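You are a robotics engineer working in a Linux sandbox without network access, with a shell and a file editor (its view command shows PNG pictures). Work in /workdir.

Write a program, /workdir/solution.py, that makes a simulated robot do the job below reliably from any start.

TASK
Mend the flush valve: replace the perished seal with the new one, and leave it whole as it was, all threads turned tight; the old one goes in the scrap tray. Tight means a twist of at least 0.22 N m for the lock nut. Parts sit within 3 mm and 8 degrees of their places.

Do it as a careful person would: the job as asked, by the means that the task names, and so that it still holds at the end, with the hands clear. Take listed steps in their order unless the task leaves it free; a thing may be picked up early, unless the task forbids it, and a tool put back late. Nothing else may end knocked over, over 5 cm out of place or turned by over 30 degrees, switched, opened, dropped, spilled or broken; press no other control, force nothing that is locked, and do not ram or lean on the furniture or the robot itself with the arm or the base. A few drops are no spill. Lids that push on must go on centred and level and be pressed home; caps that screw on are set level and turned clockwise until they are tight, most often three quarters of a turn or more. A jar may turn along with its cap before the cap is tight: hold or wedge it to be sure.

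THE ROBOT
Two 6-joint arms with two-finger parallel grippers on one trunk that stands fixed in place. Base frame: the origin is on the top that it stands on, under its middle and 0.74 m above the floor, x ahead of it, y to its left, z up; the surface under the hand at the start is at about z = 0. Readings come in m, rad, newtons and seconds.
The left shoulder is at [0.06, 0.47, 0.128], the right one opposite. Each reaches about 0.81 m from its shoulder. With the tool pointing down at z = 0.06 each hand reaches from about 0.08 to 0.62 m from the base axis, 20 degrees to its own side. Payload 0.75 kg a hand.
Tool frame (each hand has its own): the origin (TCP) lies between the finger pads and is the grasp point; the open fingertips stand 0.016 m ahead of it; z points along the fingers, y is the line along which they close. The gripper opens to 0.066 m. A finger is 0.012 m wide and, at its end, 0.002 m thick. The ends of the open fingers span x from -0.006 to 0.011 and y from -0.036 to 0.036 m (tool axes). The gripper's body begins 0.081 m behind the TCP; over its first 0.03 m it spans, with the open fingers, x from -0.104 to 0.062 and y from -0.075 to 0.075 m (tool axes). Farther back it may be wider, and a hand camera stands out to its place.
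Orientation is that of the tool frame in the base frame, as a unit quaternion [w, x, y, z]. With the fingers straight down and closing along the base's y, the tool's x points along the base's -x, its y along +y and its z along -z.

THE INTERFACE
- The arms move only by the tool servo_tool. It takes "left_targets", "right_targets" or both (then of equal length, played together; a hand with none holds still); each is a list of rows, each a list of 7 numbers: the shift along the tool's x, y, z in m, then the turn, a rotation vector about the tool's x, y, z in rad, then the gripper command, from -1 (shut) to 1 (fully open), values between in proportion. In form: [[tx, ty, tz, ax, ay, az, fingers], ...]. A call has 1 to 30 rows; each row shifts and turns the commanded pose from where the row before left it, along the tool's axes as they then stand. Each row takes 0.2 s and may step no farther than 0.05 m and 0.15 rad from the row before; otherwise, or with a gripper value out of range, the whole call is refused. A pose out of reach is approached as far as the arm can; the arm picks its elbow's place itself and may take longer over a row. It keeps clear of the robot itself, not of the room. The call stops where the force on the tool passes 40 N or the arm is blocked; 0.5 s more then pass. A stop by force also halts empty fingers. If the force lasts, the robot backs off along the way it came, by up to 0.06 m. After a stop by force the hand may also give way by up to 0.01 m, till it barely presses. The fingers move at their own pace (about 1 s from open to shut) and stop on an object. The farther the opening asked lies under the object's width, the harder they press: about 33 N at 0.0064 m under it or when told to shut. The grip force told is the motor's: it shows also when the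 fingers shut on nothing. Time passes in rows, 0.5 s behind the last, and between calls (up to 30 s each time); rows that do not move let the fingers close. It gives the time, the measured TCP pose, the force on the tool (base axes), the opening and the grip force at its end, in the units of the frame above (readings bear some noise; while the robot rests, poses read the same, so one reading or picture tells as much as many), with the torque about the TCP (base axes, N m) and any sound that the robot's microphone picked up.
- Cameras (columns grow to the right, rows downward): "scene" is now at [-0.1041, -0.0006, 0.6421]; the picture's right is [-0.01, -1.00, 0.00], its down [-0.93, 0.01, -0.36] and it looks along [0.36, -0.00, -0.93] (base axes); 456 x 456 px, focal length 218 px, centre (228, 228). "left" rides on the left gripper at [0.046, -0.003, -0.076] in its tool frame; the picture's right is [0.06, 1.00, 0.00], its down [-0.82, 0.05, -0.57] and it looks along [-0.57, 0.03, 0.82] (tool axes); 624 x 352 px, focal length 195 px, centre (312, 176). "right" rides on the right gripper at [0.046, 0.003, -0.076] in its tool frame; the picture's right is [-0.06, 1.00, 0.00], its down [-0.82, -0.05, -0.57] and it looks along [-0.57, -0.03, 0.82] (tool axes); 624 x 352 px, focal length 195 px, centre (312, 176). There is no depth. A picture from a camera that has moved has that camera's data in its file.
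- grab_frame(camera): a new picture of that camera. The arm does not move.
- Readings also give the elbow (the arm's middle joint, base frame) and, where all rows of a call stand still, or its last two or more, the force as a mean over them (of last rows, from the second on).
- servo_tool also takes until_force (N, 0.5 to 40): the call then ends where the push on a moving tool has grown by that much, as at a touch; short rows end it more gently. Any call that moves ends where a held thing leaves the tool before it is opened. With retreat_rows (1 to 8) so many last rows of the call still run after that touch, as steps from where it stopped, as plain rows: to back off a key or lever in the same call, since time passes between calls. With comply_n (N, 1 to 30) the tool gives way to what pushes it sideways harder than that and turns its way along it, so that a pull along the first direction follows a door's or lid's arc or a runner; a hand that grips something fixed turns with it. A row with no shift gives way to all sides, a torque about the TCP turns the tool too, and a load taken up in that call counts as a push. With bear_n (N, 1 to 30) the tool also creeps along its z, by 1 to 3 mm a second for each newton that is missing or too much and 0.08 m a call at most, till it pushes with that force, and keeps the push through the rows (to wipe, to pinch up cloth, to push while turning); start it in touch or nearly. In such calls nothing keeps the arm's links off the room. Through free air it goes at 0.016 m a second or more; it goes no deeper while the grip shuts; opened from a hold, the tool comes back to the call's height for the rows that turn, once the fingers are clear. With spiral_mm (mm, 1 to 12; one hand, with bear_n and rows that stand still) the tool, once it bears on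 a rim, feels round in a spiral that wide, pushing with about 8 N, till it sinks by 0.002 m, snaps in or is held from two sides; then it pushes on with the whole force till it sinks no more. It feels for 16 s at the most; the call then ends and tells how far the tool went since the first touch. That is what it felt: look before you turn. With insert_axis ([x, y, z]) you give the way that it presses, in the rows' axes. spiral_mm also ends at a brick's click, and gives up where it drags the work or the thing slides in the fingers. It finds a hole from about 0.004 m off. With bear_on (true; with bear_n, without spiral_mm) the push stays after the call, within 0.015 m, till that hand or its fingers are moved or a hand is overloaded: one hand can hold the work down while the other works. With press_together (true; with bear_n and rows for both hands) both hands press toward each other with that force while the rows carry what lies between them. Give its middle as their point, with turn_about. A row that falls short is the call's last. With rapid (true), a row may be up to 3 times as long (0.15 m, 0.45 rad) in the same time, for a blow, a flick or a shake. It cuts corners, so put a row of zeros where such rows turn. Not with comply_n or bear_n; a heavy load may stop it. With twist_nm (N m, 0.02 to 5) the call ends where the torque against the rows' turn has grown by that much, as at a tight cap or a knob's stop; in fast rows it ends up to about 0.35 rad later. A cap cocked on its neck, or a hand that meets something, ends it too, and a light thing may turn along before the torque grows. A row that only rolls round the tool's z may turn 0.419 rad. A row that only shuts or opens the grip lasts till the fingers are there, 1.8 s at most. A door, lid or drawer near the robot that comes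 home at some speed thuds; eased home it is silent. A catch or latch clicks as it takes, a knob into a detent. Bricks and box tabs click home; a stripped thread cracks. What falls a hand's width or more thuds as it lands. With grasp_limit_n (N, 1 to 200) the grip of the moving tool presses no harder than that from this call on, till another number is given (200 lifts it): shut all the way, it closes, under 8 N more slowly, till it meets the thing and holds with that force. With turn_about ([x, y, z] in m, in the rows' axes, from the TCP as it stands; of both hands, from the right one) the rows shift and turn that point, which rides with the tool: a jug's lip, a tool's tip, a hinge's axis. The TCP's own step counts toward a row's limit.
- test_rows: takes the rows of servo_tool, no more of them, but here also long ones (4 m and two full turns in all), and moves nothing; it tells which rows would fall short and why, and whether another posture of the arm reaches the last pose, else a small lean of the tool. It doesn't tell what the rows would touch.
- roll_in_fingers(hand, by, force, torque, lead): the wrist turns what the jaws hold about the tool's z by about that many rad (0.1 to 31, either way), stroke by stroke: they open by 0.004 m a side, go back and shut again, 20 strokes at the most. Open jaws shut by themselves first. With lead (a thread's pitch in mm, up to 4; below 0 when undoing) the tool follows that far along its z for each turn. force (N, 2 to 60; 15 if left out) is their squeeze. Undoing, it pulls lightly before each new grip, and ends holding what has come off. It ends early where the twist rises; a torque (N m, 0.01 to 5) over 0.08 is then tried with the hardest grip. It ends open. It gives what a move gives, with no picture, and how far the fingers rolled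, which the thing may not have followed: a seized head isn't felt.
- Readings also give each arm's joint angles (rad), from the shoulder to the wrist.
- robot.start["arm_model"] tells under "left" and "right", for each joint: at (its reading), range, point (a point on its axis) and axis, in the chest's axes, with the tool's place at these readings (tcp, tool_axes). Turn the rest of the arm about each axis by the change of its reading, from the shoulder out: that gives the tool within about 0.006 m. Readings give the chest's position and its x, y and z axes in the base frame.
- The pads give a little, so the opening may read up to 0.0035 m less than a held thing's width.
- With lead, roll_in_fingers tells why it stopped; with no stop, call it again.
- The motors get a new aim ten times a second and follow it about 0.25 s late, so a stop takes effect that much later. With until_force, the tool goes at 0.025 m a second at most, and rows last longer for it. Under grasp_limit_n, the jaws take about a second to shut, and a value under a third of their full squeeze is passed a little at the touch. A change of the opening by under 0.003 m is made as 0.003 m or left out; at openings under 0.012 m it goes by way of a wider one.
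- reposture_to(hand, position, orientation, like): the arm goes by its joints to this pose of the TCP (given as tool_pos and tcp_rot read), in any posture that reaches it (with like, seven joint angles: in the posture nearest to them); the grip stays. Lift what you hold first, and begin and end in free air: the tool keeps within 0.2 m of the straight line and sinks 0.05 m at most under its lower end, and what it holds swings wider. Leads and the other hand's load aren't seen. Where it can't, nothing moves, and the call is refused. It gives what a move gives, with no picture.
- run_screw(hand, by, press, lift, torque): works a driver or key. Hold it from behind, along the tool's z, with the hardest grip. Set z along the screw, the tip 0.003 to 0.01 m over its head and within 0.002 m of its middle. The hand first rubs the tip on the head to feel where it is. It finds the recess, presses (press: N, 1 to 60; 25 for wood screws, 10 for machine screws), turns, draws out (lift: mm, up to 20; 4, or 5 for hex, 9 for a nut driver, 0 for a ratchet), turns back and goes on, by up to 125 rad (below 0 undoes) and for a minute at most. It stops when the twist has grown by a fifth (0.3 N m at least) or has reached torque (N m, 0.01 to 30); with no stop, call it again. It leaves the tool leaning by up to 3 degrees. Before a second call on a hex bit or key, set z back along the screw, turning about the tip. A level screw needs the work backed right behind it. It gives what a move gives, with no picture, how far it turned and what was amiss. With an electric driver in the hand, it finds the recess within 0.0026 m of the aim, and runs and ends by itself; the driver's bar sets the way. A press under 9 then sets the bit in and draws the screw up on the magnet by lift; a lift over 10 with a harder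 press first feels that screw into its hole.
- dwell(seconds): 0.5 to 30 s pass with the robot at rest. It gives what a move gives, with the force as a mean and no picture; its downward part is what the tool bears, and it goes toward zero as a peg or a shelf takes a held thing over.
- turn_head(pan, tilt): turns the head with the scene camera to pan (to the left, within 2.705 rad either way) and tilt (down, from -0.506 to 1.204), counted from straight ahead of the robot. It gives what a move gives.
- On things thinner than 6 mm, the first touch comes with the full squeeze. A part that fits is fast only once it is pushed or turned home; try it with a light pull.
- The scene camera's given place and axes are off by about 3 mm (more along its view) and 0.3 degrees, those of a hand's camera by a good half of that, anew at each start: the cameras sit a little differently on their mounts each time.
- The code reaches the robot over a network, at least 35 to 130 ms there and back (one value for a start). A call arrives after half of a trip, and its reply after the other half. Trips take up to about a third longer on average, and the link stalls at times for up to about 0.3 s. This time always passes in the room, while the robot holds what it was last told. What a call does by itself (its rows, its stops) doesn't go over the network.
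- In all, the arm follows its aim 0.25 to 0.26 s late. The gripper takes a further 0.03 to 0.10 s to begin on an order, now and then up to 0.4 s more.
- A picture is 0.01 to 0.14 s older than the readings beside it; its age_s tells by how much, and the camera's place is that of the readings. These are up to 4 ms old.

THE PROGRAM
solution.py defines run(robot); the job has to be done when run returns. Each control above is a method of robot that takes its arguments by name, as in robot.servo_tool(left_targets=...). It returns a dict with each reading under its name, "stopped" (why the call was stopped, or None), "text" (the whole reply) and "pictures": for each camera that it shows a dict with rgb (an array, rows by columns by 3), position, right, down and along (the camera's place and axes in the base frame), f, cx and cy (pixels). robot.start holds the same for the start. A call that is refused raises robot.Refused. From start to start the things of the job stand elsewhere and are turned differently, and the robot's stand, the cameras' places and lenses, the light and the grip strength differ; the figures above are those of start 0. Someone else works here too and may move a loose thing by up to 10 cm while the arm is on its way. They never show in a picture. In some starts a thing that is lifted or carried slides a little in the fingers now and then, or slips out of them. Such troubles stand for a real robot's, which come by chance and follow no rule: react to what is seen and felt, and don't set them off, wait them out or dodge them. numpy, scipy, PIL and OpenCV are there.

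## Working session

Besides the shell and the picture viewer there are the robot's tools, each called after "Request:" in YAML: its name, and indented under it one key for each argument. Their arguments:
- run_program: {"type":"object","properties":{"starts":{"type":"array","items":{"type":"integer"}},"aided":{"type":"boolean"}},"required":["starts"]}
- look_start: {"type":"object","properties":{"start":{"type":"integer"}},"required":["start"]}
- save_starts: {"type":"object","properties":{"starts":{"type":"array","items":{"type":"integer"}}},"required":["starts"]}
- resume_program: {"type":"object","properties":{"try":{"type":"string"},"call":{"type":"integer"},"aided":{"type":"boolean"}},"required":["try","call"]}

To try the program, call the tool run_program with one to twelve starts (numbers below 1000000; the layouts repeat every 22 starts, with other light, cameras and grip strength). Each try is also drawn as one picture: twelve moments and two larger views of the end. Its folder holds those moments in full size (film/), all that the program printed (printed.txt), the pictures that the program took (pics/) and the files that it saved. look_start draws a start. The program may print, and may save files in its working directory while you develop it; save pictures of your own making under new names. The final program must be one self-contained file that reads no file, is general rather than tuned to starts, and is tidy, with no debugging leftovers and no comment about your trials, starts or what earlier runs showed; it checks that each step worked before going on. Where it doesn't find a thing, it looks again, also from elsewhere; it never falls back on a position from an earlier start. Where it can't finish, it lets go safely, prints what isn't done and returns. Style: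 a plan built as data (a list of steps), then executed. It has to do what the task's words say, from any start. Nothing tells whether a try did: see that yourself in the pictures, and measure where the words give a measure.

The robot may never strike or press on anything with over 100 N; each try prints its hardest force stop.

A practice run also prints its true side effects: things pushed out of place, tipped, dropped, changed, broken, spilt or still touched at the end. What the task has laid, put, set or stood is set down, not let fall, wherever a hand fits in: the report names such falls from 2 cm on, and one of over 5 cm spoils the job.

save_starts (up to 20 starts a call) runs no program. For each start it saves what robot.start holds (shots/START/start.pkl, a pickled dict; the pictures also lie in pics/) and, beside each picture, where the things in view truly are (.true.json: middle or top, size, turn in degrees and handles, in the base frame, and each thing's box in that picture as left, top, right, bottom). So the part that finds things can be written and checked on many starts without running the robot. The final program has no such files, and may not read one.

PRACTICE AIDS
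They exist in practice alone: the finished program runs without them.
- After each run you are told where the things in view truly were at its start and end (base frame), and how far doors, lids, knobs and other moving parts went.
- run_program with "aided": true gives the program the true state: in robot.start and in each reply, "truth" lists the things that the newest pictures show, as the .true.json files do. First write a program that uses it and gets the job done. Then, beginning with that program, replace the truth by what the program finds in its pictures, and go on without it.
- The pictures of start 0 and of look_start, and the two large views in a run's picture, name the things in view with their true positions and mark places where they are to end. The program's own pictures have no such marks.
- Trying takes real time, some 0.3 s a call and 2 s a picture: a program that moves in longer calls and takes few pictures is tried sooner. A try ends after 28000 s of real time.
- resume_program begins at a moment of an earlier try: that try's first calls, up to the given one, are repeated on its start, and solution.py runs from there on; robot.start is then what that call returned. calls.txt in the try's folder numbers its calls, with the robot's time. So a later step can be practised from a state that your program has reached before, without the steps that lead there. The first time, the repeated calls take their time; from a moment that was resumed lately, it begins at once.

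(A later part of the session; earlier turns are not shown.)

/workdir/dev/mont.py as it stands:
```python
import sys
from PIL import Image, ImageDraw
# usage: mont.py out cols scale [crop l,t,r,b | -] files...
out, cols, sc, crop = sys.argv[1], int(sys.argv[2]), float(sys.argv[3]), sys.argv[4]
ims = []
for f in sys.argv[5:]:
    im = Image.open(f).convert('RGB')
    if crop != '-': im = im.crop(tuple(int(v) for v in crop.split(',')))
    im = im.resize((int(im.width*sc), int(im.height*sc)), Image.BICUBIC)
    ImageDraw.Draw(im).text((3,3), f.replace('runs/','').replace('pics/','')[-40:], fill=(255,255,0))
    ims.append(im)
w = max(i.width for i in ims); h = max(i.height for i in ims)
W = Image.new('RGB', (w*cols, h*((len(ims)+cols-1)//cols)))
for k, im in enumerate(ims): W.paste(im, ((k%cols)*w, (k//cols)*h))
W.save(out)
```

Request:
run_program:
  starts: [0,3,12]
  aided: true

```text
start 0: the program crashed; ended at 59 s after 48 calls; force stops 0; side effects: none; picture: runs/010_start0/film.png
truly, at the start (base frame, m): new seal middle [0.182, -0.066, 0.026], turned 61.0 degrees; valve cage middle [0.035, -0.15, 0.074], turned 90.0 degrees; half-flush float middle [0.035, -0.15, 0.126], turned 90.0 degrees; valve head middle [0.035, -0.15, 0.163], turned 90.0 degrees; lock nut middle [0.035, -0.15, 0.18], turned 90.0 degrees; scrap tray top [0.173, 0.067, 0.003], turned 74.0 degrees; seal peg middle [0.182, -0.066, 0.018], turned 61.0 degrees; flush valve stand middle [0.035, -0.15, 0.094], turned 90.0 degrees; filter mat middle [0.23, -0.57, 0.008], turned 93.0 degrees
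truly, at the end (base frame, m): new seal middle [0.182, -0.066, 0.026], turned 61.0 degrees; valve cage middle [0.035, -0.15, 0.074], turned 90.0 degrees; half-flush float middle [0.035, -0.15, 0.126], turned 90.0 degrees; valve head middle [0.035, -0.15, 0.163], turned 90.0 degrees; lock nut middle [0.035, -0.15, 0.18], turned 90.0 degrees; scrap tray top [0.173, 0.067, 0.003], turned 74.0 degrees; flush valve stand middle [0.035, -0.15, 0.094], turned 90.0 degrees; seal peg middle [0.182, -0.066, 0.018], turned 61.0 degrees; flush valve leaflet middle [-0.223, -0.011, 0.133], turned 99.0 degrees; scrap tray middle [0.173, 0.067, 0.014], turned 74.0 degrees
Traceback (most recent call last):
  File "solution.py", line 317, in run
    q = q0 + rng.uniform(-.025, .025, 6); play([q + d / 1e3 for d in (16, -14, 12, -9, 6, -3, 0)], 'C')
                                          ~~~~^^^^^^^^^^^^^^^^^^^^^^^^^^^^^^^^^^^^^^^^^^^^^^^^^^^^^^^^^
  File "solution.py", line 303, in play
    r = a.play(aims, [1.0] * len(aims)); REC.append(dict(tag=tag, aims=np.array(aims), q=a.q.copy(), qr=np.array(r['right_joint angles'])[JOINTS], t=r['time_s'], F=a.F, T=a.T, p=a.p, R=a.R))
  File "solution.py", line 225, in play
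    r = s.read(s.robot.servo_tool(**{s.hand + '_targets': rows[i:i + 30]}, **kw))
               ~~~~~~~~~~~~~~~~~~^^^^^^^^^^^^^^^^^^^^^^^^^^^^^^^^^^^^^^^^^^^^^^^
Refused: row 1 steps farther than a row can; nothing moved

start 3: the program crashed; ended at 59 s after 48 calls; force stops 0; side effects: none; picture: runs/010_start3/film.png
truly, at the start (base frame, m): new seal middle [0.179, 0.066, 0.026], turned 53.0 degrees; valve cage middle [0.085, -0.15, 0.074], turned 90.0 degrees; half-flush float middle [0.085, -0.15, 0.126], turned 90.0 degrees; valve head middle [0.085, -0.15, 0.163], turned 90.0 degrees; lock nut middle [0.085, -0.15, 0.18], turned 90.0 degrees; scrap tray top [0.103, 0.221, 0.003], turned 81.0 degrees; filter mat middle [0.28, -0.57, 0.008], turned 93.0 degrees
truly, at the end (base frame, m): new seal middle [0.179, 0.066, 0.026], turned 53.0 degrees; valve cage middle [0.085, -0.15, 0.074], turned 90.0 degrees; half-flush float middle [0.085, -0.15, 0.126], turned 90.0 degrees; valve head middle [0.085, -0.15, 0.163], turned 90.0 degrees; lock nut middle [0.085, -0.15, 0.18], turned 90.0 degrees; scrap tray top [0.103, 0.221, 0.003], turned 81.0 degrees; flush valve stand middle [0.085, -0.15, 0.094], turned 90.0 degrees; seal peg middle [0.179, 0.066, 0.018], turned 53.0 degrees; flush valve leaflet middle [-0.225, -0.154, 0.133], turned 105.0 degrees; scrap tray middle [0.103, 0.221, 0.014], turned 81.0 degrees
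Traceback (most recent call last):
  File "solution.py", line 317, in run
    q = q0 + rng.uniform(-.025, .025, 6); play([q + d / 1e3 for d in (16, -14, 12, -9, 6, -3, 0)], 'C')
                                          ~~~~^^^^^^^^^^^^^^^^^^^^^^^^^^^^^^^^^^^^^^^^^^^^^^^^^^^^^^^^^
  File "solution.py", line 303, in play
    r = a.play(aims, [1.0] * len(aims)); REC.append(dict(tag=tag, aims=np.array(aims), q=a.q.copy(), qr=np.array(r['right_joint angles'])[JOINTS], t=r['time_s'], F=a.F, T=a.T, p=a.p, R=a.R))
  File "solution.py", line 225, in play
    r = s.read(s.robot.servo_tool(**{s.hand + '_targets': rows[i:i + 30]}, **kw))
               ~~~~~~~~~~~~~~~~~~^^^^^^^^^^^^^^^^^^^^^^^^^^^^^^^^^^^^^^^^^^^^^^^
Refused: row 1 steps farther than a row can; nothing moved

start 12: the program crashed; ended at 58 s after 48 calls; force stops 0; side effects: none; picture: runs/010_start12/film.png
truly, at the start (base frame, m): new seal middle [0.205, 0.111, 0.026], turned 126.0 degrees; valve cage middle [0.135, -0.1, 0.074], turned 90.0 degrees; half-flush float middle [0.135, -0.1, 0.126], turned 90.0 degrees; valve head middle [0.135, -0.1, 0.163], turned 90.0 degrees; lock nut middle [0.135, -0.1, 0.18], turned 90.0 degrees; scrap tray top [0.188, 0.266, 0.003], turned 100.0 degrees; seal peg middle [0.205, 0.111, 0.018], turned 126.0 degrees; flush valve stand middle [0.135, -0.1, 0.094], turned 90.0 degrees; scrap tray middle [0.188, 0.266, 0.014], turned 100.0 degrees; spare peg middle [0.02, 0.32, 0.018], turned 90.0 degrees
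truly, at the end (base frame, m): new seal middle [0.205, 0.111, 0.026], turned 126.0 degrees; valve cage middle [0.135, -0.1, 0.074], turned 90.0 degrees; half-flush float middle [0.135, -0.1, 0.126], turned 90.0 degrees; valve head middle [0.135, -0.1, 0.163], turned 90.0 degrees; lock nut middle [0.135, -0.1, 0.18], turned 90.0 degrees; scrap tray top [0.188, 0.266, 0.003], turned 100.0 degrees; flush valve stand middle [0.135, -0.1, 0.094], turned 90.0 degrees; seal peg middle [0.205, 0.111, 0.018], turned 126.0 degrees; scrap tray middle [0.188, 0.266, 0.014], turned 100.0 degrees; flush valve leaflet middle [-0.204, -0.091, 0.133], turned 80.0 degrees; spare peg middle [0.02, 0.32, 0.018], turned 90.0 degrees
Traceback (most recent call last):
  File "solution.py", line 317, in run
    q = q0 + rng.uniform(-.025, .025, 6); play([q + d / 1e3 for d in (16, -14, 12, -9, 6, -3, 0)], 'C')
                                          ~~~~^^^^^^^^^^^^^^^^^^^^^^^^^^^^^^^^^^^^^^^^^^^^^^^^^^^^^^^^^
  File "solution.py", line 303, in play
    r = a.play(aims, [1.0] * len(aims)); REC.append(dict(tag=tag, aims=np.array(aims), q=a.q.copy(), qr=np.array(r['right_joint angles'])[JOINTS], t=r['time_s'], F=a.F, T=a.T, p=a.p, R=a.R))
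  File "solution.py", line 225, in play
    r = s.read(s.robot.servo_tool(**{s.hand + '_targets': rows[i:i + 30]}, **kw))
               ~~~~~~~~~~~~~~~~~~^^^^^^^^^^^^^^^^^^^^^^^^^^^^^^^^^^^^^^^^^^^^^^^
Refused: row 1 steps farther than a row can; nothing moved
```

```bash
cd /workdir; sed -i 's/rng.uniform(-.025, .025, 6)/rng.uniform(-.018, .018, 6)/g; s/q + d \/ 1e3 for d in (16, -14, 12, -9, 6, -3, 0)/q + d \/ 1e3 * np.array([1, 1, -1, 1, 1, 1]) for d in (0, 12, -10, 8, -6, 3, 0)/' dev/e6.py; cat dev/ef.py dev/arm2.py dev/e6.py > solution.py
```

```text
(no output)
```

Request:
run_program:
  starts: [0,12]
  aided: true

```text
start 0: the program crashed; ended at 133 s after 109 calls; force stops 0; side effects: none; picture: runs/011_start0/film.png
truly, at the start (base frame, m): new seal middle [0.182, -0.066, 0.026], turned 61.0 degrees; valve cage middle [0.035, -0.15, 0.074], turned 90.0 degrees; half-flush float middle [0.035, -0.15, 0.126], turned 90.0 degrees; valve head middle [0.035, -0.15, 0.163], turned 90.0 degrees; lock nut middle [0.035, -0.15, 0.18], turned 90.0 degrees; scrap tray top [0.173, 0.067, 0.003], turned 74.0 degrees; seal peg middle [0.182, -0.066, 0.018], turned 61.0 degrees; flush valve stand middle [0.035, -0.15, 0.094], turned 90.0 degrees; filter mat middle [0.23, -0.57, 0.008], turned 93.0 degrees
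truly, at the end (base frame, m): new seal middle [0.182, -0.066, 0.026], turned 61.0 degrees; lift tube middle [0.035, -0.15, 0.111], turned 90.0 degrees; valve cage middle [0.035, -0.15, 0.074], turned 90.0 degrees; half-flush float middle [0.035, -0.15, 0.126], turned 90.0 degrees; valve head middle [0.035, -0.15, 0.163], turned 90.0 degrees; lock nut middle [0.035, -0.15, 0.18], turned 90.0 degrees; perished seal middle [0.035, -0.15, 0.058], turned 90.0 degrees; scrap tray top [0.173, 0.067, 0.003], turned 74.0 degrees; seal peg middle [0.182, -0.066, 0.018], turned 61.0 degrees; scrap tray middle [0.173, 0.067, 0.014], turned 74.0 degrees; flush valve stand middle [0.035, -0.15, 0.094], turned 90.0 degrees
Traceback (most recent call last):
  File "solution.py", line 326, in run
    b.shot('side'); print(a.p, a.R, b.p, b.R)
    ~~~~~~^^^^^^^^
  File "solution.py", line 273, in shot
    e = dict(tag=tag, pic=r['pictures'][cam], p=s.p, R=s.R, q=s.q, w=s.w, F=s.F, T=s.T, truth=r.get('truth'), Rc=s.Rc, pc=s.pc, dp=s.dp, dR=s.dR, cam=cam, t=s.r['time_s'], hand=s.hand)
                                                                                                                 ^^^^
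AttributeError: 'Arm' object has no attribute 'Rc'. Did you mean: 'R'?

start 12: the program crashed; ended at 130 s after 109 calls; force stops 0; side effects: none; picture: runs/011_start12/film.png
truly, at the start (base frame, m): new seal middle [0.205, 0.111, 0.026], turned 126.0 degrees; valve cage middle [0.135, -0.1, 0.074], turned 90.0 degrees; half-flush float middle [0.135, -0.1, 0.126], turned 90.0 degrees; valve head middle [0.135, -0.1, 0.163], turned 90.0 degrees; lock nut middle [0.135, -0.1, 0.18], turned 90.0 degrees; scrap tray top [0.188, 0.266, 0.003], turned 100.0 degrees; seal peg middle [0.205, 0.111, 0.018], turned 126.0 degrees; flush valve stand middle [0.135, -0.1, 0.094], turned 90.0 degrees; scrap tray middle [0.188, 0.266, 0.014], turned 100.0 degrees; spare peg middle [0.02, 0.32, 0.018], turned 90.0 degrees
truly, at the end (base frame, m): new seal middle [0.205, 0.111, 0.026], turned 126.0 degrees; lift tube middle [0.135, -0.1, 0.111], turned 90.0 degrees; valve cage middle [0.135, -0.1, 0.074], turned 90.0 degrees; half-flush float middle [0.135, -0.1, 0.126], turned 90.0 degrees; valve head middle [0.135, -0.1, 0.163], turned 90.0 degrees; lock nut middle [0.135, -0.1, 0.18], turned 90.0 degrees; perished seal middle [0.135, -0.1, 0.058], turned 90.0 degrees; scrap tray top [0.188, 0.266, 0.003], turned 100.0 degrees; flush valve stand middle [0.135, -0.1, 0.094], turned 90.0 degrees; seal peg middle [0.205, 0.111, 0.018], turned 126.0 degrees; scrap tray middle [0.188, 0.266, 0.014], turned 100.0 degrees
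Traceback (most recent call last):
  File "solution.py", line 326, in run
    b.shot('side'); print(a.p, a.R, b.p, b.R)
    ~~~~~~^^^^^^^^
  File "solution.py", line 273, in shot
    e = dict(tag=tag, pic=r['pictures'][cam], p=s.p, R=s.R, q=s.q, w=s.w, F=s.F, T=s.T, truth=r.get('truth'), Rc=s.Rc, pc=s.pc, dp=s.dp, dR=s.dR, cam=cam, t=s.r['time_s'], hand=s.hand)
                                                                                                                 ^^^^
AttributeError: 'Arm' object has no attribute 'Rc'. Did you mean: 'R'?
```

```bash
cd /workdir; ls runs/011_start0/pics; python3 dev/mont.py /tmp/a.png 1 2 - runs/011_start0/pics/1*_left.png; cat > /tmp/m.py <<'E'
import pickle,numpy as np,sys
np.set_printoptions(precision=1,suppress=True,linewidth=220)
R=pickle.load(open('runs/011_start0/rec.pkl','rb'))['rec']
f=lambda v,n=6:' '.join('%*.1f'%(n,x) for x in v)
for a,b in zip(R[:-1],R[1:]):
    print('%-5s'%b['tag'],'da',f((b['aims'][-1]-a['aims'][-1])*1e3),'| dq',f((b['q']-a['q'])*1e3),'| q-a',f((b['q']-b['aims'][-1])*1e3,5))
E
python3 /tmp/m.py
```

```text
000_left.json
000_left.png
000_right.json
000_right.png
000_scene.json
000_scene.png
131_left.json
131_left.png
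go    da  833.0  260.7  -75.9   -0.0 -184.7  -15.8 | dq  837.4  250.4  -56.4   -8.9 -183.0  -14.1 | q-a   1.3  -8.4  20.4 -10.8  -0.2  12.3
rest  da    0.0    0.0    0.0    0.0    0.0    0.0 | dq   -1.1    2.2   -1.3   -0.0   -0.9   -2.5 | q-a   0.2  -6.2  19.1 -10.8  -1.1   9.8
rest  da    0.0    0.0    0.0    0.0    0.0    0.0 | dq   -0.6   -0.3   -0.4    1.3   -0.8   -0.5 | q-a  -0.4  -6.5  18.7  -9.5  -1.9   9.3
A     da    0.4   16.2  -12.8   16.2   -6.8   -2.8 | dq    4.3   18.6  -15.0    9.8   -5.4   -2.4 | q-a   3.5  -4.1  16.5 -15.8  -0.5   9.7
A     da   11.4  -19.5   14.6  -33.2   15.9    4.1 | dq    7.9    0.5   -1.5  -26.2   15.0   -0.6 | q-a   0.0  15.9   0.4  -8.9  -1.4   5.0
A     da  -17.9   13.7   -8.9   15.3  -22.3   -4.9 | dq   -2.5   -0.8    0.3    6.5  -12.6    2.3 | q-a  15.5   1.4   9.5 -17.7   8.4  12.1
A     da   -4.5  -18.9   16.1   -6.2   12.6   20.8 | dq   -8.2   -6.4    7.9    0.1    1.3    6.0 | q-a  11.9  14.0   1.4 -11.4  -3.0  -2.7
A     da   27.3   16.6   -7.5   -0.1  -11.7   -0.4 | dq   17.6    0.2   -0.2   -0.2   -5.4    6.3 | q-a   2.2  -2.5   8.7 -11.4   3.3   4.0
A     da  -16.0  -21.9    3.0   18.0   16.3   -1.9 | dq   -3.6   -4.3    1.2   13.3   12.2   -1.6 | q-a  14.7  15.1   7.0 -16.1  -0.8   4.4
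A     da  -17.2   14.9   -5.9  -25.7    1.0   -2.3 | dq  -19.4   -0.9    0.8  -15.8   -0.6   -0.4 | q-a  12.4  -0.6  13.6  -6.2  -2.5   6.3
A     da   19.9   -9.7   13.7   16.1   -4.7   -3.6 | dq   11.1    1.2   -1.9    3.1    3.6    1.2 | q-a   3.6  10.2  -2.0 -19.2   5.8  11.1
A     da  -16.0   20.1   -5.6   10.0  -11.5    1.8 | dq   -7.9    6.5    1.2   13.8  -14.1   -1.4 | q-a  11.7  -3.5   4.8 -15.4   3.2   7.9
A     da    1.6  -26.6    6.2    2.7   24.7  -11.9 | dq   -0.3   -5.6   -0.4    4.9   21.4   -4.3 | q-a   9.8  17.5  -1.8 -13.2  -0.1  15.4
A     da    3.0   -2.7   -7.5   -5.1   -1.5   -6.8 | dq   -1.0   -2.6   -0.6   -0.1    3.2   -8.1 | q-a   5.8  17.6   5.2  -8.2   4.6  14.2
A     da   -2.1   22.8    5.7    8.8  -24.7    7.2 | dq    1.3    4.3    0.9    2.1  -22.2   -1.4 | q-a   9.3  -0.9   0.3 -14.9   7.0   5.5
A     da   24.5   -7.8   -7.8  -33.8   18.8   15.7 | dq   13.5   -0.1    0.7  -24.9    9.2   12.3 | q-a  -1.7   6.8   8.8  -5.9  -2.6   2.1
A     da   -2.4   16.7    2.6    8.0    3.4  -25.5 | dq    2.5    6.6    0.5   -2.4    4.3  -13.2 | q-a   3.2  -3.3   6.7 -16.3  -1.8  14.4
A     da    0.2  -29.6    5.9   -2.9  -14.2    3.8 | dq   -0.4   -9.9   -2.0    3.3   -6.7   -1.6 | q-a   2.7  16.4  -1.2 -10.0   5.7   9.0
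A     da   -5.0    4.2  -15.5   -5.7   -4.1    3.8 | dq    0.1   -2.5    0.3   -3.4   -9.0   -1.4 | q-a   7.9   9.7  14.6  -7.7   0.7   3.8
A     da  -21.1   16.4   -0.6   25.9   14.1    0.4 | dq  -15.8    5.8   -3.3   14.8   13.7    0.5 | q-a  13.2  -0.8  11.8 -18.8   0.3   3.9
A     da   27.4   -0.0   15.5  -13.8   -4.0   -8.5 | dq   13.5   -0.1    1.5   -5.5   -1.1   -0.9 | q-a  -0.7  -0.8  -2.2 -10.5   3.2  11.5
A     da    4.6  -14.0  -19.9   -9.7  -10.3   20.4 | dq    7.6    0.4   -4.7  -11.8   -6.3    7.1 | q-a   2.3  13.6  13.0 -12.6   7.2  -1.8
A     da  -10.7   -4.1    4.3   12.5   14.7  -11.1 | dq    1.1   -3.2    0.2   11.5    5.2    1.7 | q-a  14.2  14.6   9.0 -13.7  -2.3  10.9
A     da   -4.0   25.6   12.6   -2.0   -7.8   -3.2 | dq   -8.7    9.1    2.9    0.3   -3.7   -8.6 | q-a   9.5  -1.9  -0.7 -11.3   1.8   5.5
A     da  -17.2  -22.9  -15.9   -1.8   -4.9    7.5 | dq  -13.9   -6.0    0.1   -2.0   -6.8    1.6 | q-a  12.8  15.0  15.3 -11.5  -0.1  -0.4
B     da   31.0   20.6   18.3   16.0   10.2   12.3 | dq   22.2    6.5    3.2   11.4   14.1   12.7 | q-a   3.9   0.9   0.2 -16.2   3.7   0.0
rest  da    0.0    0.0    0.0    0.0    0.0    0.0 | dq    0.3   -0.3    0.7    0.0   -0.4    0.3 | q-a   4.2   0.6   0.8 -16.2   3.4   0.4
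B     da  -10.2   -9.9  -25.7   -9.7  -13.8  -28.3 | dq    0.1   -0.7  -15.2   -7.3  -12.1  -14.4 | q-a  14.5   9.8  11.4 -13.7   5.1  14.2
B     da   -6.6   10.3    7.8   10.1   11.3    0.6 | dq   -9.4    0.2   -0.3   10.1    3.8   -6.1 | q-a  11.7  -0.3   3.3 -13.7  -2.4   7.5
B     da   16.5  -13.8    0.0    2.8  -14.4   21.0 | dq    3.2    0.9   -0.9    3.8  -10.0    9.1 | q-a  -1.6  14.4   2.3 -12.8   2.0  -4.4
B     da  -28.0   -0.3   -2.3   -0.2    9.6    8.7 | dq  -16.8    0.4   -0.4    1.9    9.9   11.6 | q-a   9.6  15.1   4.2 -10.7   2.3  -1.5
rest  da    0.0    0.0    0.0    0.0    0.0    0.0 | dq    0.1   -1.8    1.3   -0.1   -2.3    0.1 | q-a   9.7  13.3   5.5 -10.8   0.0  -1.4
B     da   15.7   10.8   10.4  -19.2    0.2   -1.2 | dq    6.9   -0.8    5.3  -16.8   -0.8    1.9 | q-a   0.8   1.7   0.3  -8.4  -1.0   1.6
B     da  -15.3   10.6    8.5    1.8    8.9  -20.2 | dq   -4.6    8.7    3.8   -0.6    8.6  -11.7 | q-a  11.5  -0.2  -4.4 -10.8  -1.2  10.1
B     da    6.5  -17.4  -26.7    4.8   11.9   -3.4 | dq    0.2   -2.9  -12.6   -0.2   12.6   -5.7 | q-a   5.2  14.4   9.7 -15.9  -0.5   7.9
B     da   13.2   -2.2    6.9   14.8  -34.4    0.6 | dq    9.6   -0.7   -1.1   15.8  -27.1   -2.2 | q-a   1.6  15.8   1.6 -14.8   6.8   5.0
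rest  da    0.0    0.0    0.0    0.0    0.0    0.0 | dq   -0.6   -0.6    0.3    1.4   -1.2   -0.5 | q-a   1.1  15.2   2.0 -13.5   5.6   4.5
B     da    9.0   -6.5   23.0  -10.8   28.4   11.8 | dq    8.6   -4.4   16.4   -9.7   22.5    5.3 | q-a   0.6  17.3  -4.7 -12.4  -0.3  -2.0
B     da  -22.9   18.0  -29.6   -5.7  -15.6   -5.5 | dq   -9.9    0.5  -13.8   -5.4  -10.6    2.6 | q-a  13.7  -0.1  11.1 -12.1   4.7   6.2
B     da   -8.5  -19.4   19.3   -2.1   15.1    4.6 | dq   -9.0   -5.5    8.0    0.3    5.9   -0.5 | q-a  13.1  13.8  -0.2  -9.6  -4.4   1.0
B     da   26.4   18.4    1.4   -3.6   -0.3  -12.7 | dq   15.2    8.0   -0.4   -7.7    7.0    0.7 | q-a   2.0   3.5  -2.0 -13.7   2.9  14.4
rest  da    0.0    0.0    0.0    0.0    0.0    0.0 | dq    0.3    0.0    0.3    0.0   -0.3    0.3 | q-a   2.3   3.5  -1.7 -13.7   2.5  14.7
B     da  -28.3    8.3   -2.2   17.5   -9.1   13.0 | dq  -17.4    5.0    0.8   16.7   -6.6   -2.4 | q-a  13.1   0.2   1.3 -14.5   5.0  -0.6
B     da   -1.5  -27.9    4.8   -7.3  -13.3   12.3 | dq    0.5  -12.6    0.5   -6.7  -13.0   15.7 | q-a  15.1  15.5  -3.1 -13.8   5.4   2.9
B     da    4.3   11.6  -19.1    5.3    4.2  -29.4 | dq   -1.5    0.5   -3.2    2.7   -0.3  -14.2 | q-a   9.2   4.3  12.8 -16.4   0.9  18.2
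C     da   -3.9  -12.1    1.7   -6.5    6.3   29.6 | dq   -0.6   -2.7   -9.1   -5.7   12.1   20.2 | q-a  12.5  13.7   2.0 -15.6   6.7   8.7
C     da   32.7   22.4   17.3   11.1   17.6  -33.6 | dq   29.5   12.1   15.7   13.2   11.2  -32.0 | q-a   9.3   3.4   0.4 -13.5   0.4  10.4
C     da  -30.1  -15.7  -20.8   -8.8  -24.4    8.7 | dq  -27.0   -8.5  -17.6   -9.2  -20.3    6.5 | q-a  12.4  10.7   3.6 -13.9   4.5   8.2
C     da    6.1   -9.5   23.3    1.8   12.5   -8.3 | dq    2.9   -9.9   19.0    3.5   10.6  -11.2 | q-a   9.2  10.2  -0.7 -12.2   2.6   5.4
C     da    5.1   21.1  -21.0   -9.5  -21.1    1.7 | dq    4.4   15.2  -16.9  -10.7  -19.0    5.4 | q-a   8.5   4.2   3.4 -13.3   4.7   9.0
C     da   -7.7   -9.7   11.0   18.0   10.7   -2.2 | dq   -3.8   -2.0    5.4   16.1   11.6   -4.5 | q-a  12.4  12.0  -2.3 -15.1   5.6   6.7
C     da   22.0  -12.7  -13.3    2.8   15.7   11.4 | dq   20.0  -12.2  -10.3    1.1   15.4   11.6 | q-a  10.5  12.5   0.8 -16.8   5.2   7.0
C     da  -25.0   11.7    8.9   -3.2  -12.0   -9.2 | dq  -25.0    5.4    7.6   -1.4  -14.3   -9.5 | q-a  10.5   6.2  -0.5 -15.0   2.9   6.7
C     da   28.6    8.5   -8.0  -27.4    1.7    0.4 | dq   29.3    7.3   -6.6  -25.4    3.4   -0.6 | q-a  11.1   5.0   0.9 -13.1   4.6   5.7
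C     da  -10.6   -0.2   -3.0   25.0   11.6   29.6 | dq   -9.2    2.0   -4.3   26.2   12.5   29.3 | q-a  12.6   7.2  -0.4 -11.9   5.5   5.3
C     da    1.4    2.8    4.7  -28.2  -26.0    1.8 | dq   -0.3    1.8    0.8  -31.1  -24.8    3.7 | q-a  10.9   6.2  -4.4 -14.8   6.7   7.3
C     da   -0.9    9.1    6.7   26.3   -0.0  -28.7 | dq   -1.2    7.2    9.1   27.7   -2.5  -27.9 | q-a  10.6   4.3  -2.0 -13.4   4.2   8.1
C     da  -13.3  -14.3    7.5   -9.2   12.9   14.7 | dq  -13.0   -8.4    8.2   -9.4   10.5   14.7 | q-a  10.8  10.2  -1.2 -13.6   1.8   8.1
C     da   24.8   -3.3   10.1  -16.0   -1.4   -0.5 | dq   25.2   -0.2    8.6  -19.1    1.4    0.3 | q-a  11.2  13.3  -2.7 -16.8   4.6   8.9
stair da  -13.8    4.5   -9.1   19.0    7.1    0.8 | dq   -7.5   -0.6    0.5   17.4    7.5    0.4 | q-a  17.5   8.2   7.0 -18.4   5.0   8.5
stair da    3.0    3.0    3.0    3.0    3.0    3.0 | dq   -0.6   -1.0    0.7    4.3    1.4   -0.4 | q-a  13.9   4.2   4.7 -17.1   3.4   5.0
stair da    3.0    3.0    3.0    3.0    3.0    3.0 | dq    0.2    0.6   -1.0    4.5    4.3    0.4 | q-a  11.1   1.9   0.7 -15.6   4.7   2.5
stair da    3.0    3.0    3.0    3.0    3.0    3.0 | dq   -0.4    0.2    2.1    0.1   -2.3    3.8 | q-a   7.8  -0.9  -0.2 -18.6  -0.5   3.3
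stair da    3.0    3.0    3.0    3.0    3.0    3.0 | dq   -0.2   -0.4    1.1    7.3    3.1    0.2 | q-a   4.5  -4.3  -2.0 -14.2  -0.5   0.4
stair da    3.0    3.0    3.0    3.0    3.0    3.0 | dq    3.2    6.0    3.7   -0.4    6.0    3.1 | q-a   4.7  -1.3  -1.4 -17.6   2.5   0.6
stair da    3.0    3.0    3.0    3.0    3.0    3.0 | dq    0.6    0.3    1.9    6.0    3.1    0.9 | q-a   2.3  -4.0  -2.5 -14.6   2.6  -1.5
stair da    3.0    3.0    3.0    3.0    3.0    3.0 | dq    5.0    3.1    1.9   -0.6    2.1    5.0 | q-a   4.4  -3.9  -3.6 -18.2   1.7   0.5
stair da   -3.0   -3.0   -3.0   -3.0   -3.0   -3.0 | dq   -0.1   -0.2    2.7    1.7    1.6   -0.1 | q-a   7.2  -1.1   2.2 -13.5   6.3   3.5
stair da   -3.0   -3.0   -3.0   -3.0   -3.0   -3.0 | dq    0.3    1.5   -0.8   -1.7   -4.8    0.2 | q-a  10.5   3.4   4.4 -12.2   4.5   6.7
stair da   -3.0   -3.0   -3.0   -3.0   -3.0   -3.0 | dq    0.2    0.4   -2.2   -1.5    0.4    0.1 | q-a  13.7   6.8   5.2 -10.7   7.9   9.8
stair da   -3.0   -3.0   -3.0   -3.0   -3.0   -3.0 | dq   -3.1   -1.1   -0.7   -0.6   -3.8   -3.1 | q-a  13.6   8.7   7.5  -8.3   7.1   9.7
stair da   -3.0   -3.0   -3.0   -3.0   -3.0   -3.0 | dq   -3.0    2.4   -4.9   -6.2   -2.9   -3.3 | q-a  13.6  14.2   5.6 -11.4   7.3   9.3
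stair da   -3.0   -3.0   -3.0   -3.0   -3.0   -3.0 | dq   -2.6   -1.0   -1.5   -2.0   -4.5   -2.7 | q-a  14.0  16.2   7.1 -10.4   5.7   9.7
stair da   -3.0   -3.0   -3.0   -3.0   -3.0   -3.0 | dq   -2.7   -1.3   -3.8   -4.8   -1.8   -2.9 | q-a  14.3  17.9   6.3 -12.2   7.0   9.8
stair da   -3.0   -3.0   -3.0   -3.0   -3.0   -3.0 | dq   -1.6   -3.0   -4.6   -3.4   -0.8   -3.1 | q-a  15.8  17.9   4.7 -12.5   9.2   9.7
stair da   -3.0   -3.0   -3.0   -3.0   -3.0   -3.0 | dq   -4.1   -2.9   -3.0   -3.4   -2.5   -4.2 | q-a  14.7  18.0   4.8 -12.9   9.6   8.4
stair da   -3.0   -3.0   -3.0   -3.0   -3.0   -3.0 | dq    0.4   -1.4   -4.2   -3.2   -2.7    0.2 | q-a  18.1  19.6   3.6 -13.1   9.9  11.7
stair da   -3.0   -3.0   -3.0   -3.0   -3.0   -3.0 | dq   -4.3   -3.7   -3.0   -3.3   -1.7   -1.7 | q-a  16.8  18.8   3.6 -13.4  11.2  12.9
stair da   -3.0   -3.0   -3.0   -3.0   -3.0   -3.0 | dq   -0.8   -1.8   -4.0   -3.2   -2.6   -3.8 | q-a  19.0  20.0   2.6 -13.6  11.7  12.1
stair da   -3.0   -3.0   -3.0   -3.0   -3.0   -3.0 | dq   -5.8   -7.2   -0.4   -0.6   -9.4   -5.8 | q-a  16.3  15.8   5.2 -11.2   5.2   9.4
stair da   -3.0   -3.0   -3.0   -3.0   -3.0   -3.0 | dq   -5.1   -0.9   -3.9   -1.5    0.5   -5.2 | q-a  14.2  17.8   4.2  -9.7   8.8   7.1
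stair da   -3.0   -3.0   -3.0   -3.0   -3.0   -3.0 | dq   -5.5   -2.2   -4.5   -1.6   -3.4   -5.6 | q-a  11.8  18.6   2.8  -8.2   8.4   4.5
stair da   -3.0   -3.0   -3.0   -3.0   -3.0   -3.0 | dq   -0.1   -3.3   -3.1  -10.2   -3.3    2.1 | q-a  14.7  18.4   2.7 -15.4   8.1   9.6
stair da    3.0    3.0    3.0    3.0    3.0    3.0 | dq    1.1   -2.0    1.1    2.7   -2.0    1.3 | q-a  12.8  13.4   0.8 -15.7   3.1   8.0
stair da    3.0    3.0    3.0    3.0    3.0    3.0 | dq   -1.0   -0.7    0.6    4.3    1.4   -0.8 | q-a   8.8   9.7  -1.6 -14.4   1.5   4.2
stair da    3.0    3.0    3.0    3.0    3.0    3.0 | dq    0.5    2.0   -2.4    1.7   10.2   -1.0 | q-a   6.3   8.7  -7.0 -15.7   8.7   0.1
stair da    3.0    3.0    3.0    3.0    3.0    3.0 | dq    3.1   -1.2    3.1    4.2   -0.5    4.9 | q-a   6.4   4.5  -6.9 -14.6   5.2   2.0
stair da    3.0    3.0    3.0    3.0    3.0    3.0 | dq    2.5    0.4    5.1    1.7    4.4    1.1 | q-a   5.9   1.9  -4.8 -15.9   6.6   0.1
stair da    3.0    3.0    3.0    3.0    3.0    3.0 | dq    2.3    1.6    0.8    4.3    1.7    4.1 | q-a   5.2   0.5  -6.9 -14.6   5.3   1.2
stair da    3.0    3.0    3.0    3.0    3.0    3.0 | dq    0.7    1.2    3.6    1.6   -0.7    0.8 | q-a   2.9  -1.3  -6.3 -16.0   1.7  -0.9
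stair da    3.0    3.0    3.0    3.0    3.0    3.0 | dq    4.5    4.8    3.4    6.1    2.9    2.1 | q-a   4.4   0.5  -5.8 -12.9   1.6  -1.9
go    da    0.0    0.0    0.0    0.0    0.0    0.0 | dq    1.2    0.9    0.0    0.1    1.9    1.2 | q-a   5.6   1.4  -5.8 -12.8   3.5  -0.6
D     da    0.0    2.2  -35.8    0.0   33.6    0.0 | dq    0.0   -0.1  -23.0    0.3   31.5   -0.3 | q-a   5.7  -0.9   7.0 -12.5   1.4  -0.9
D     da    0.0    3.5  -37.3    0.0   33.8    0.0 | dq    0.1    2.3  -33.3   -0.0   31.0   -0.3 | q-a   5.7  -2.0  11.0 -12.5  -1.3  -1.2
D     da    0.0    4.7  -38.7    0.0   34.0    0.0 | dq   -0.5    6.6  -42.4   -0.1   35.8    1.9 | q-a   5.2  -0.1   7.3 -12.6   0.5   0.7
D     da    0.0   12.8  -81.8    0.0   69.0    0.0 | dq    1.7   10.2  -77.2   -0.1   67.0    0.9 | q-a   7.0  -2.7  11.9 -12.7  -1.5   1.5
D     da    0.0   18.0  -89.0    0.0   70.9    0.0 | dq    0.5   20.3  -92.3   -0.1   74.9   -0.4 | q-a   7.4  -0.5   8.5 -12.8   2.4   1.1
D     da   -0.0   24.2  -98.1    0.0   73.9    0.0 | dq    0.8   25.3 -103.4   -0.5   75.2   -0.3 | q-a   8.3   0.7   3.2 -13.3   3.7   0.8
D     da   -0.0  -23.9   97.6   -0.0  -73.8   -0.0 | dq    0.1   -4.0   80.7    0.7  -68.2    1.2 | q-a   8.4  20.6 -13.7 -12.6   9.2   2.0
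D     da   -0.0  -18.1   89.1   -0.0  -71.0   -0.0 | dq    0.7  -19.5   92.6   -1.2  -71.7   -1.5 | q-a   9.1  19.2 -10.2 -13.7   8.5   0.5
D     da   -0.0  -12.9   82.0   -0.0  -69.1   -0.0 | dq    0.2  -14.1   81.8    0.2  -67.7    1.1 | q-a   9.2  18.0 -10.4 -13.5  10.0   1.6
D     da   -0.0   -4.7   38.7   -0.0  -34.0   -0.0 | dq   -0.3   -5.1   38.9    0.1  -33.8    0.2 | q-a   9.0  17.6 -10.2 -13.5  10.2   1.8
D     da   -0.0   -3.5   37.3   -0.0  -33.8   -0.0 | dq    0.9   -4.2   38.0   -1.4  -35.2    1.2 | q-a   9.9  17.0  -9.5 -14.9   8.8   3.1
D     da   -0.0   -2.4   36.0   -0.0  -33.6   -0.0 | dq   -0.4   -1.1   33.6    0.0  -32.5    0.1 | q-a   9.5  18.2 -11.8 -14.9   9.9   3.2
D     da   -0.0   -1.3   34.7   -0.0  -33.4   -0.0 | dq    0.8   -0.0   35.0    0.0  -35.0   -1.5 | q-a  10.4  19.4 -11.5 -14.8   8.3   1.7
```

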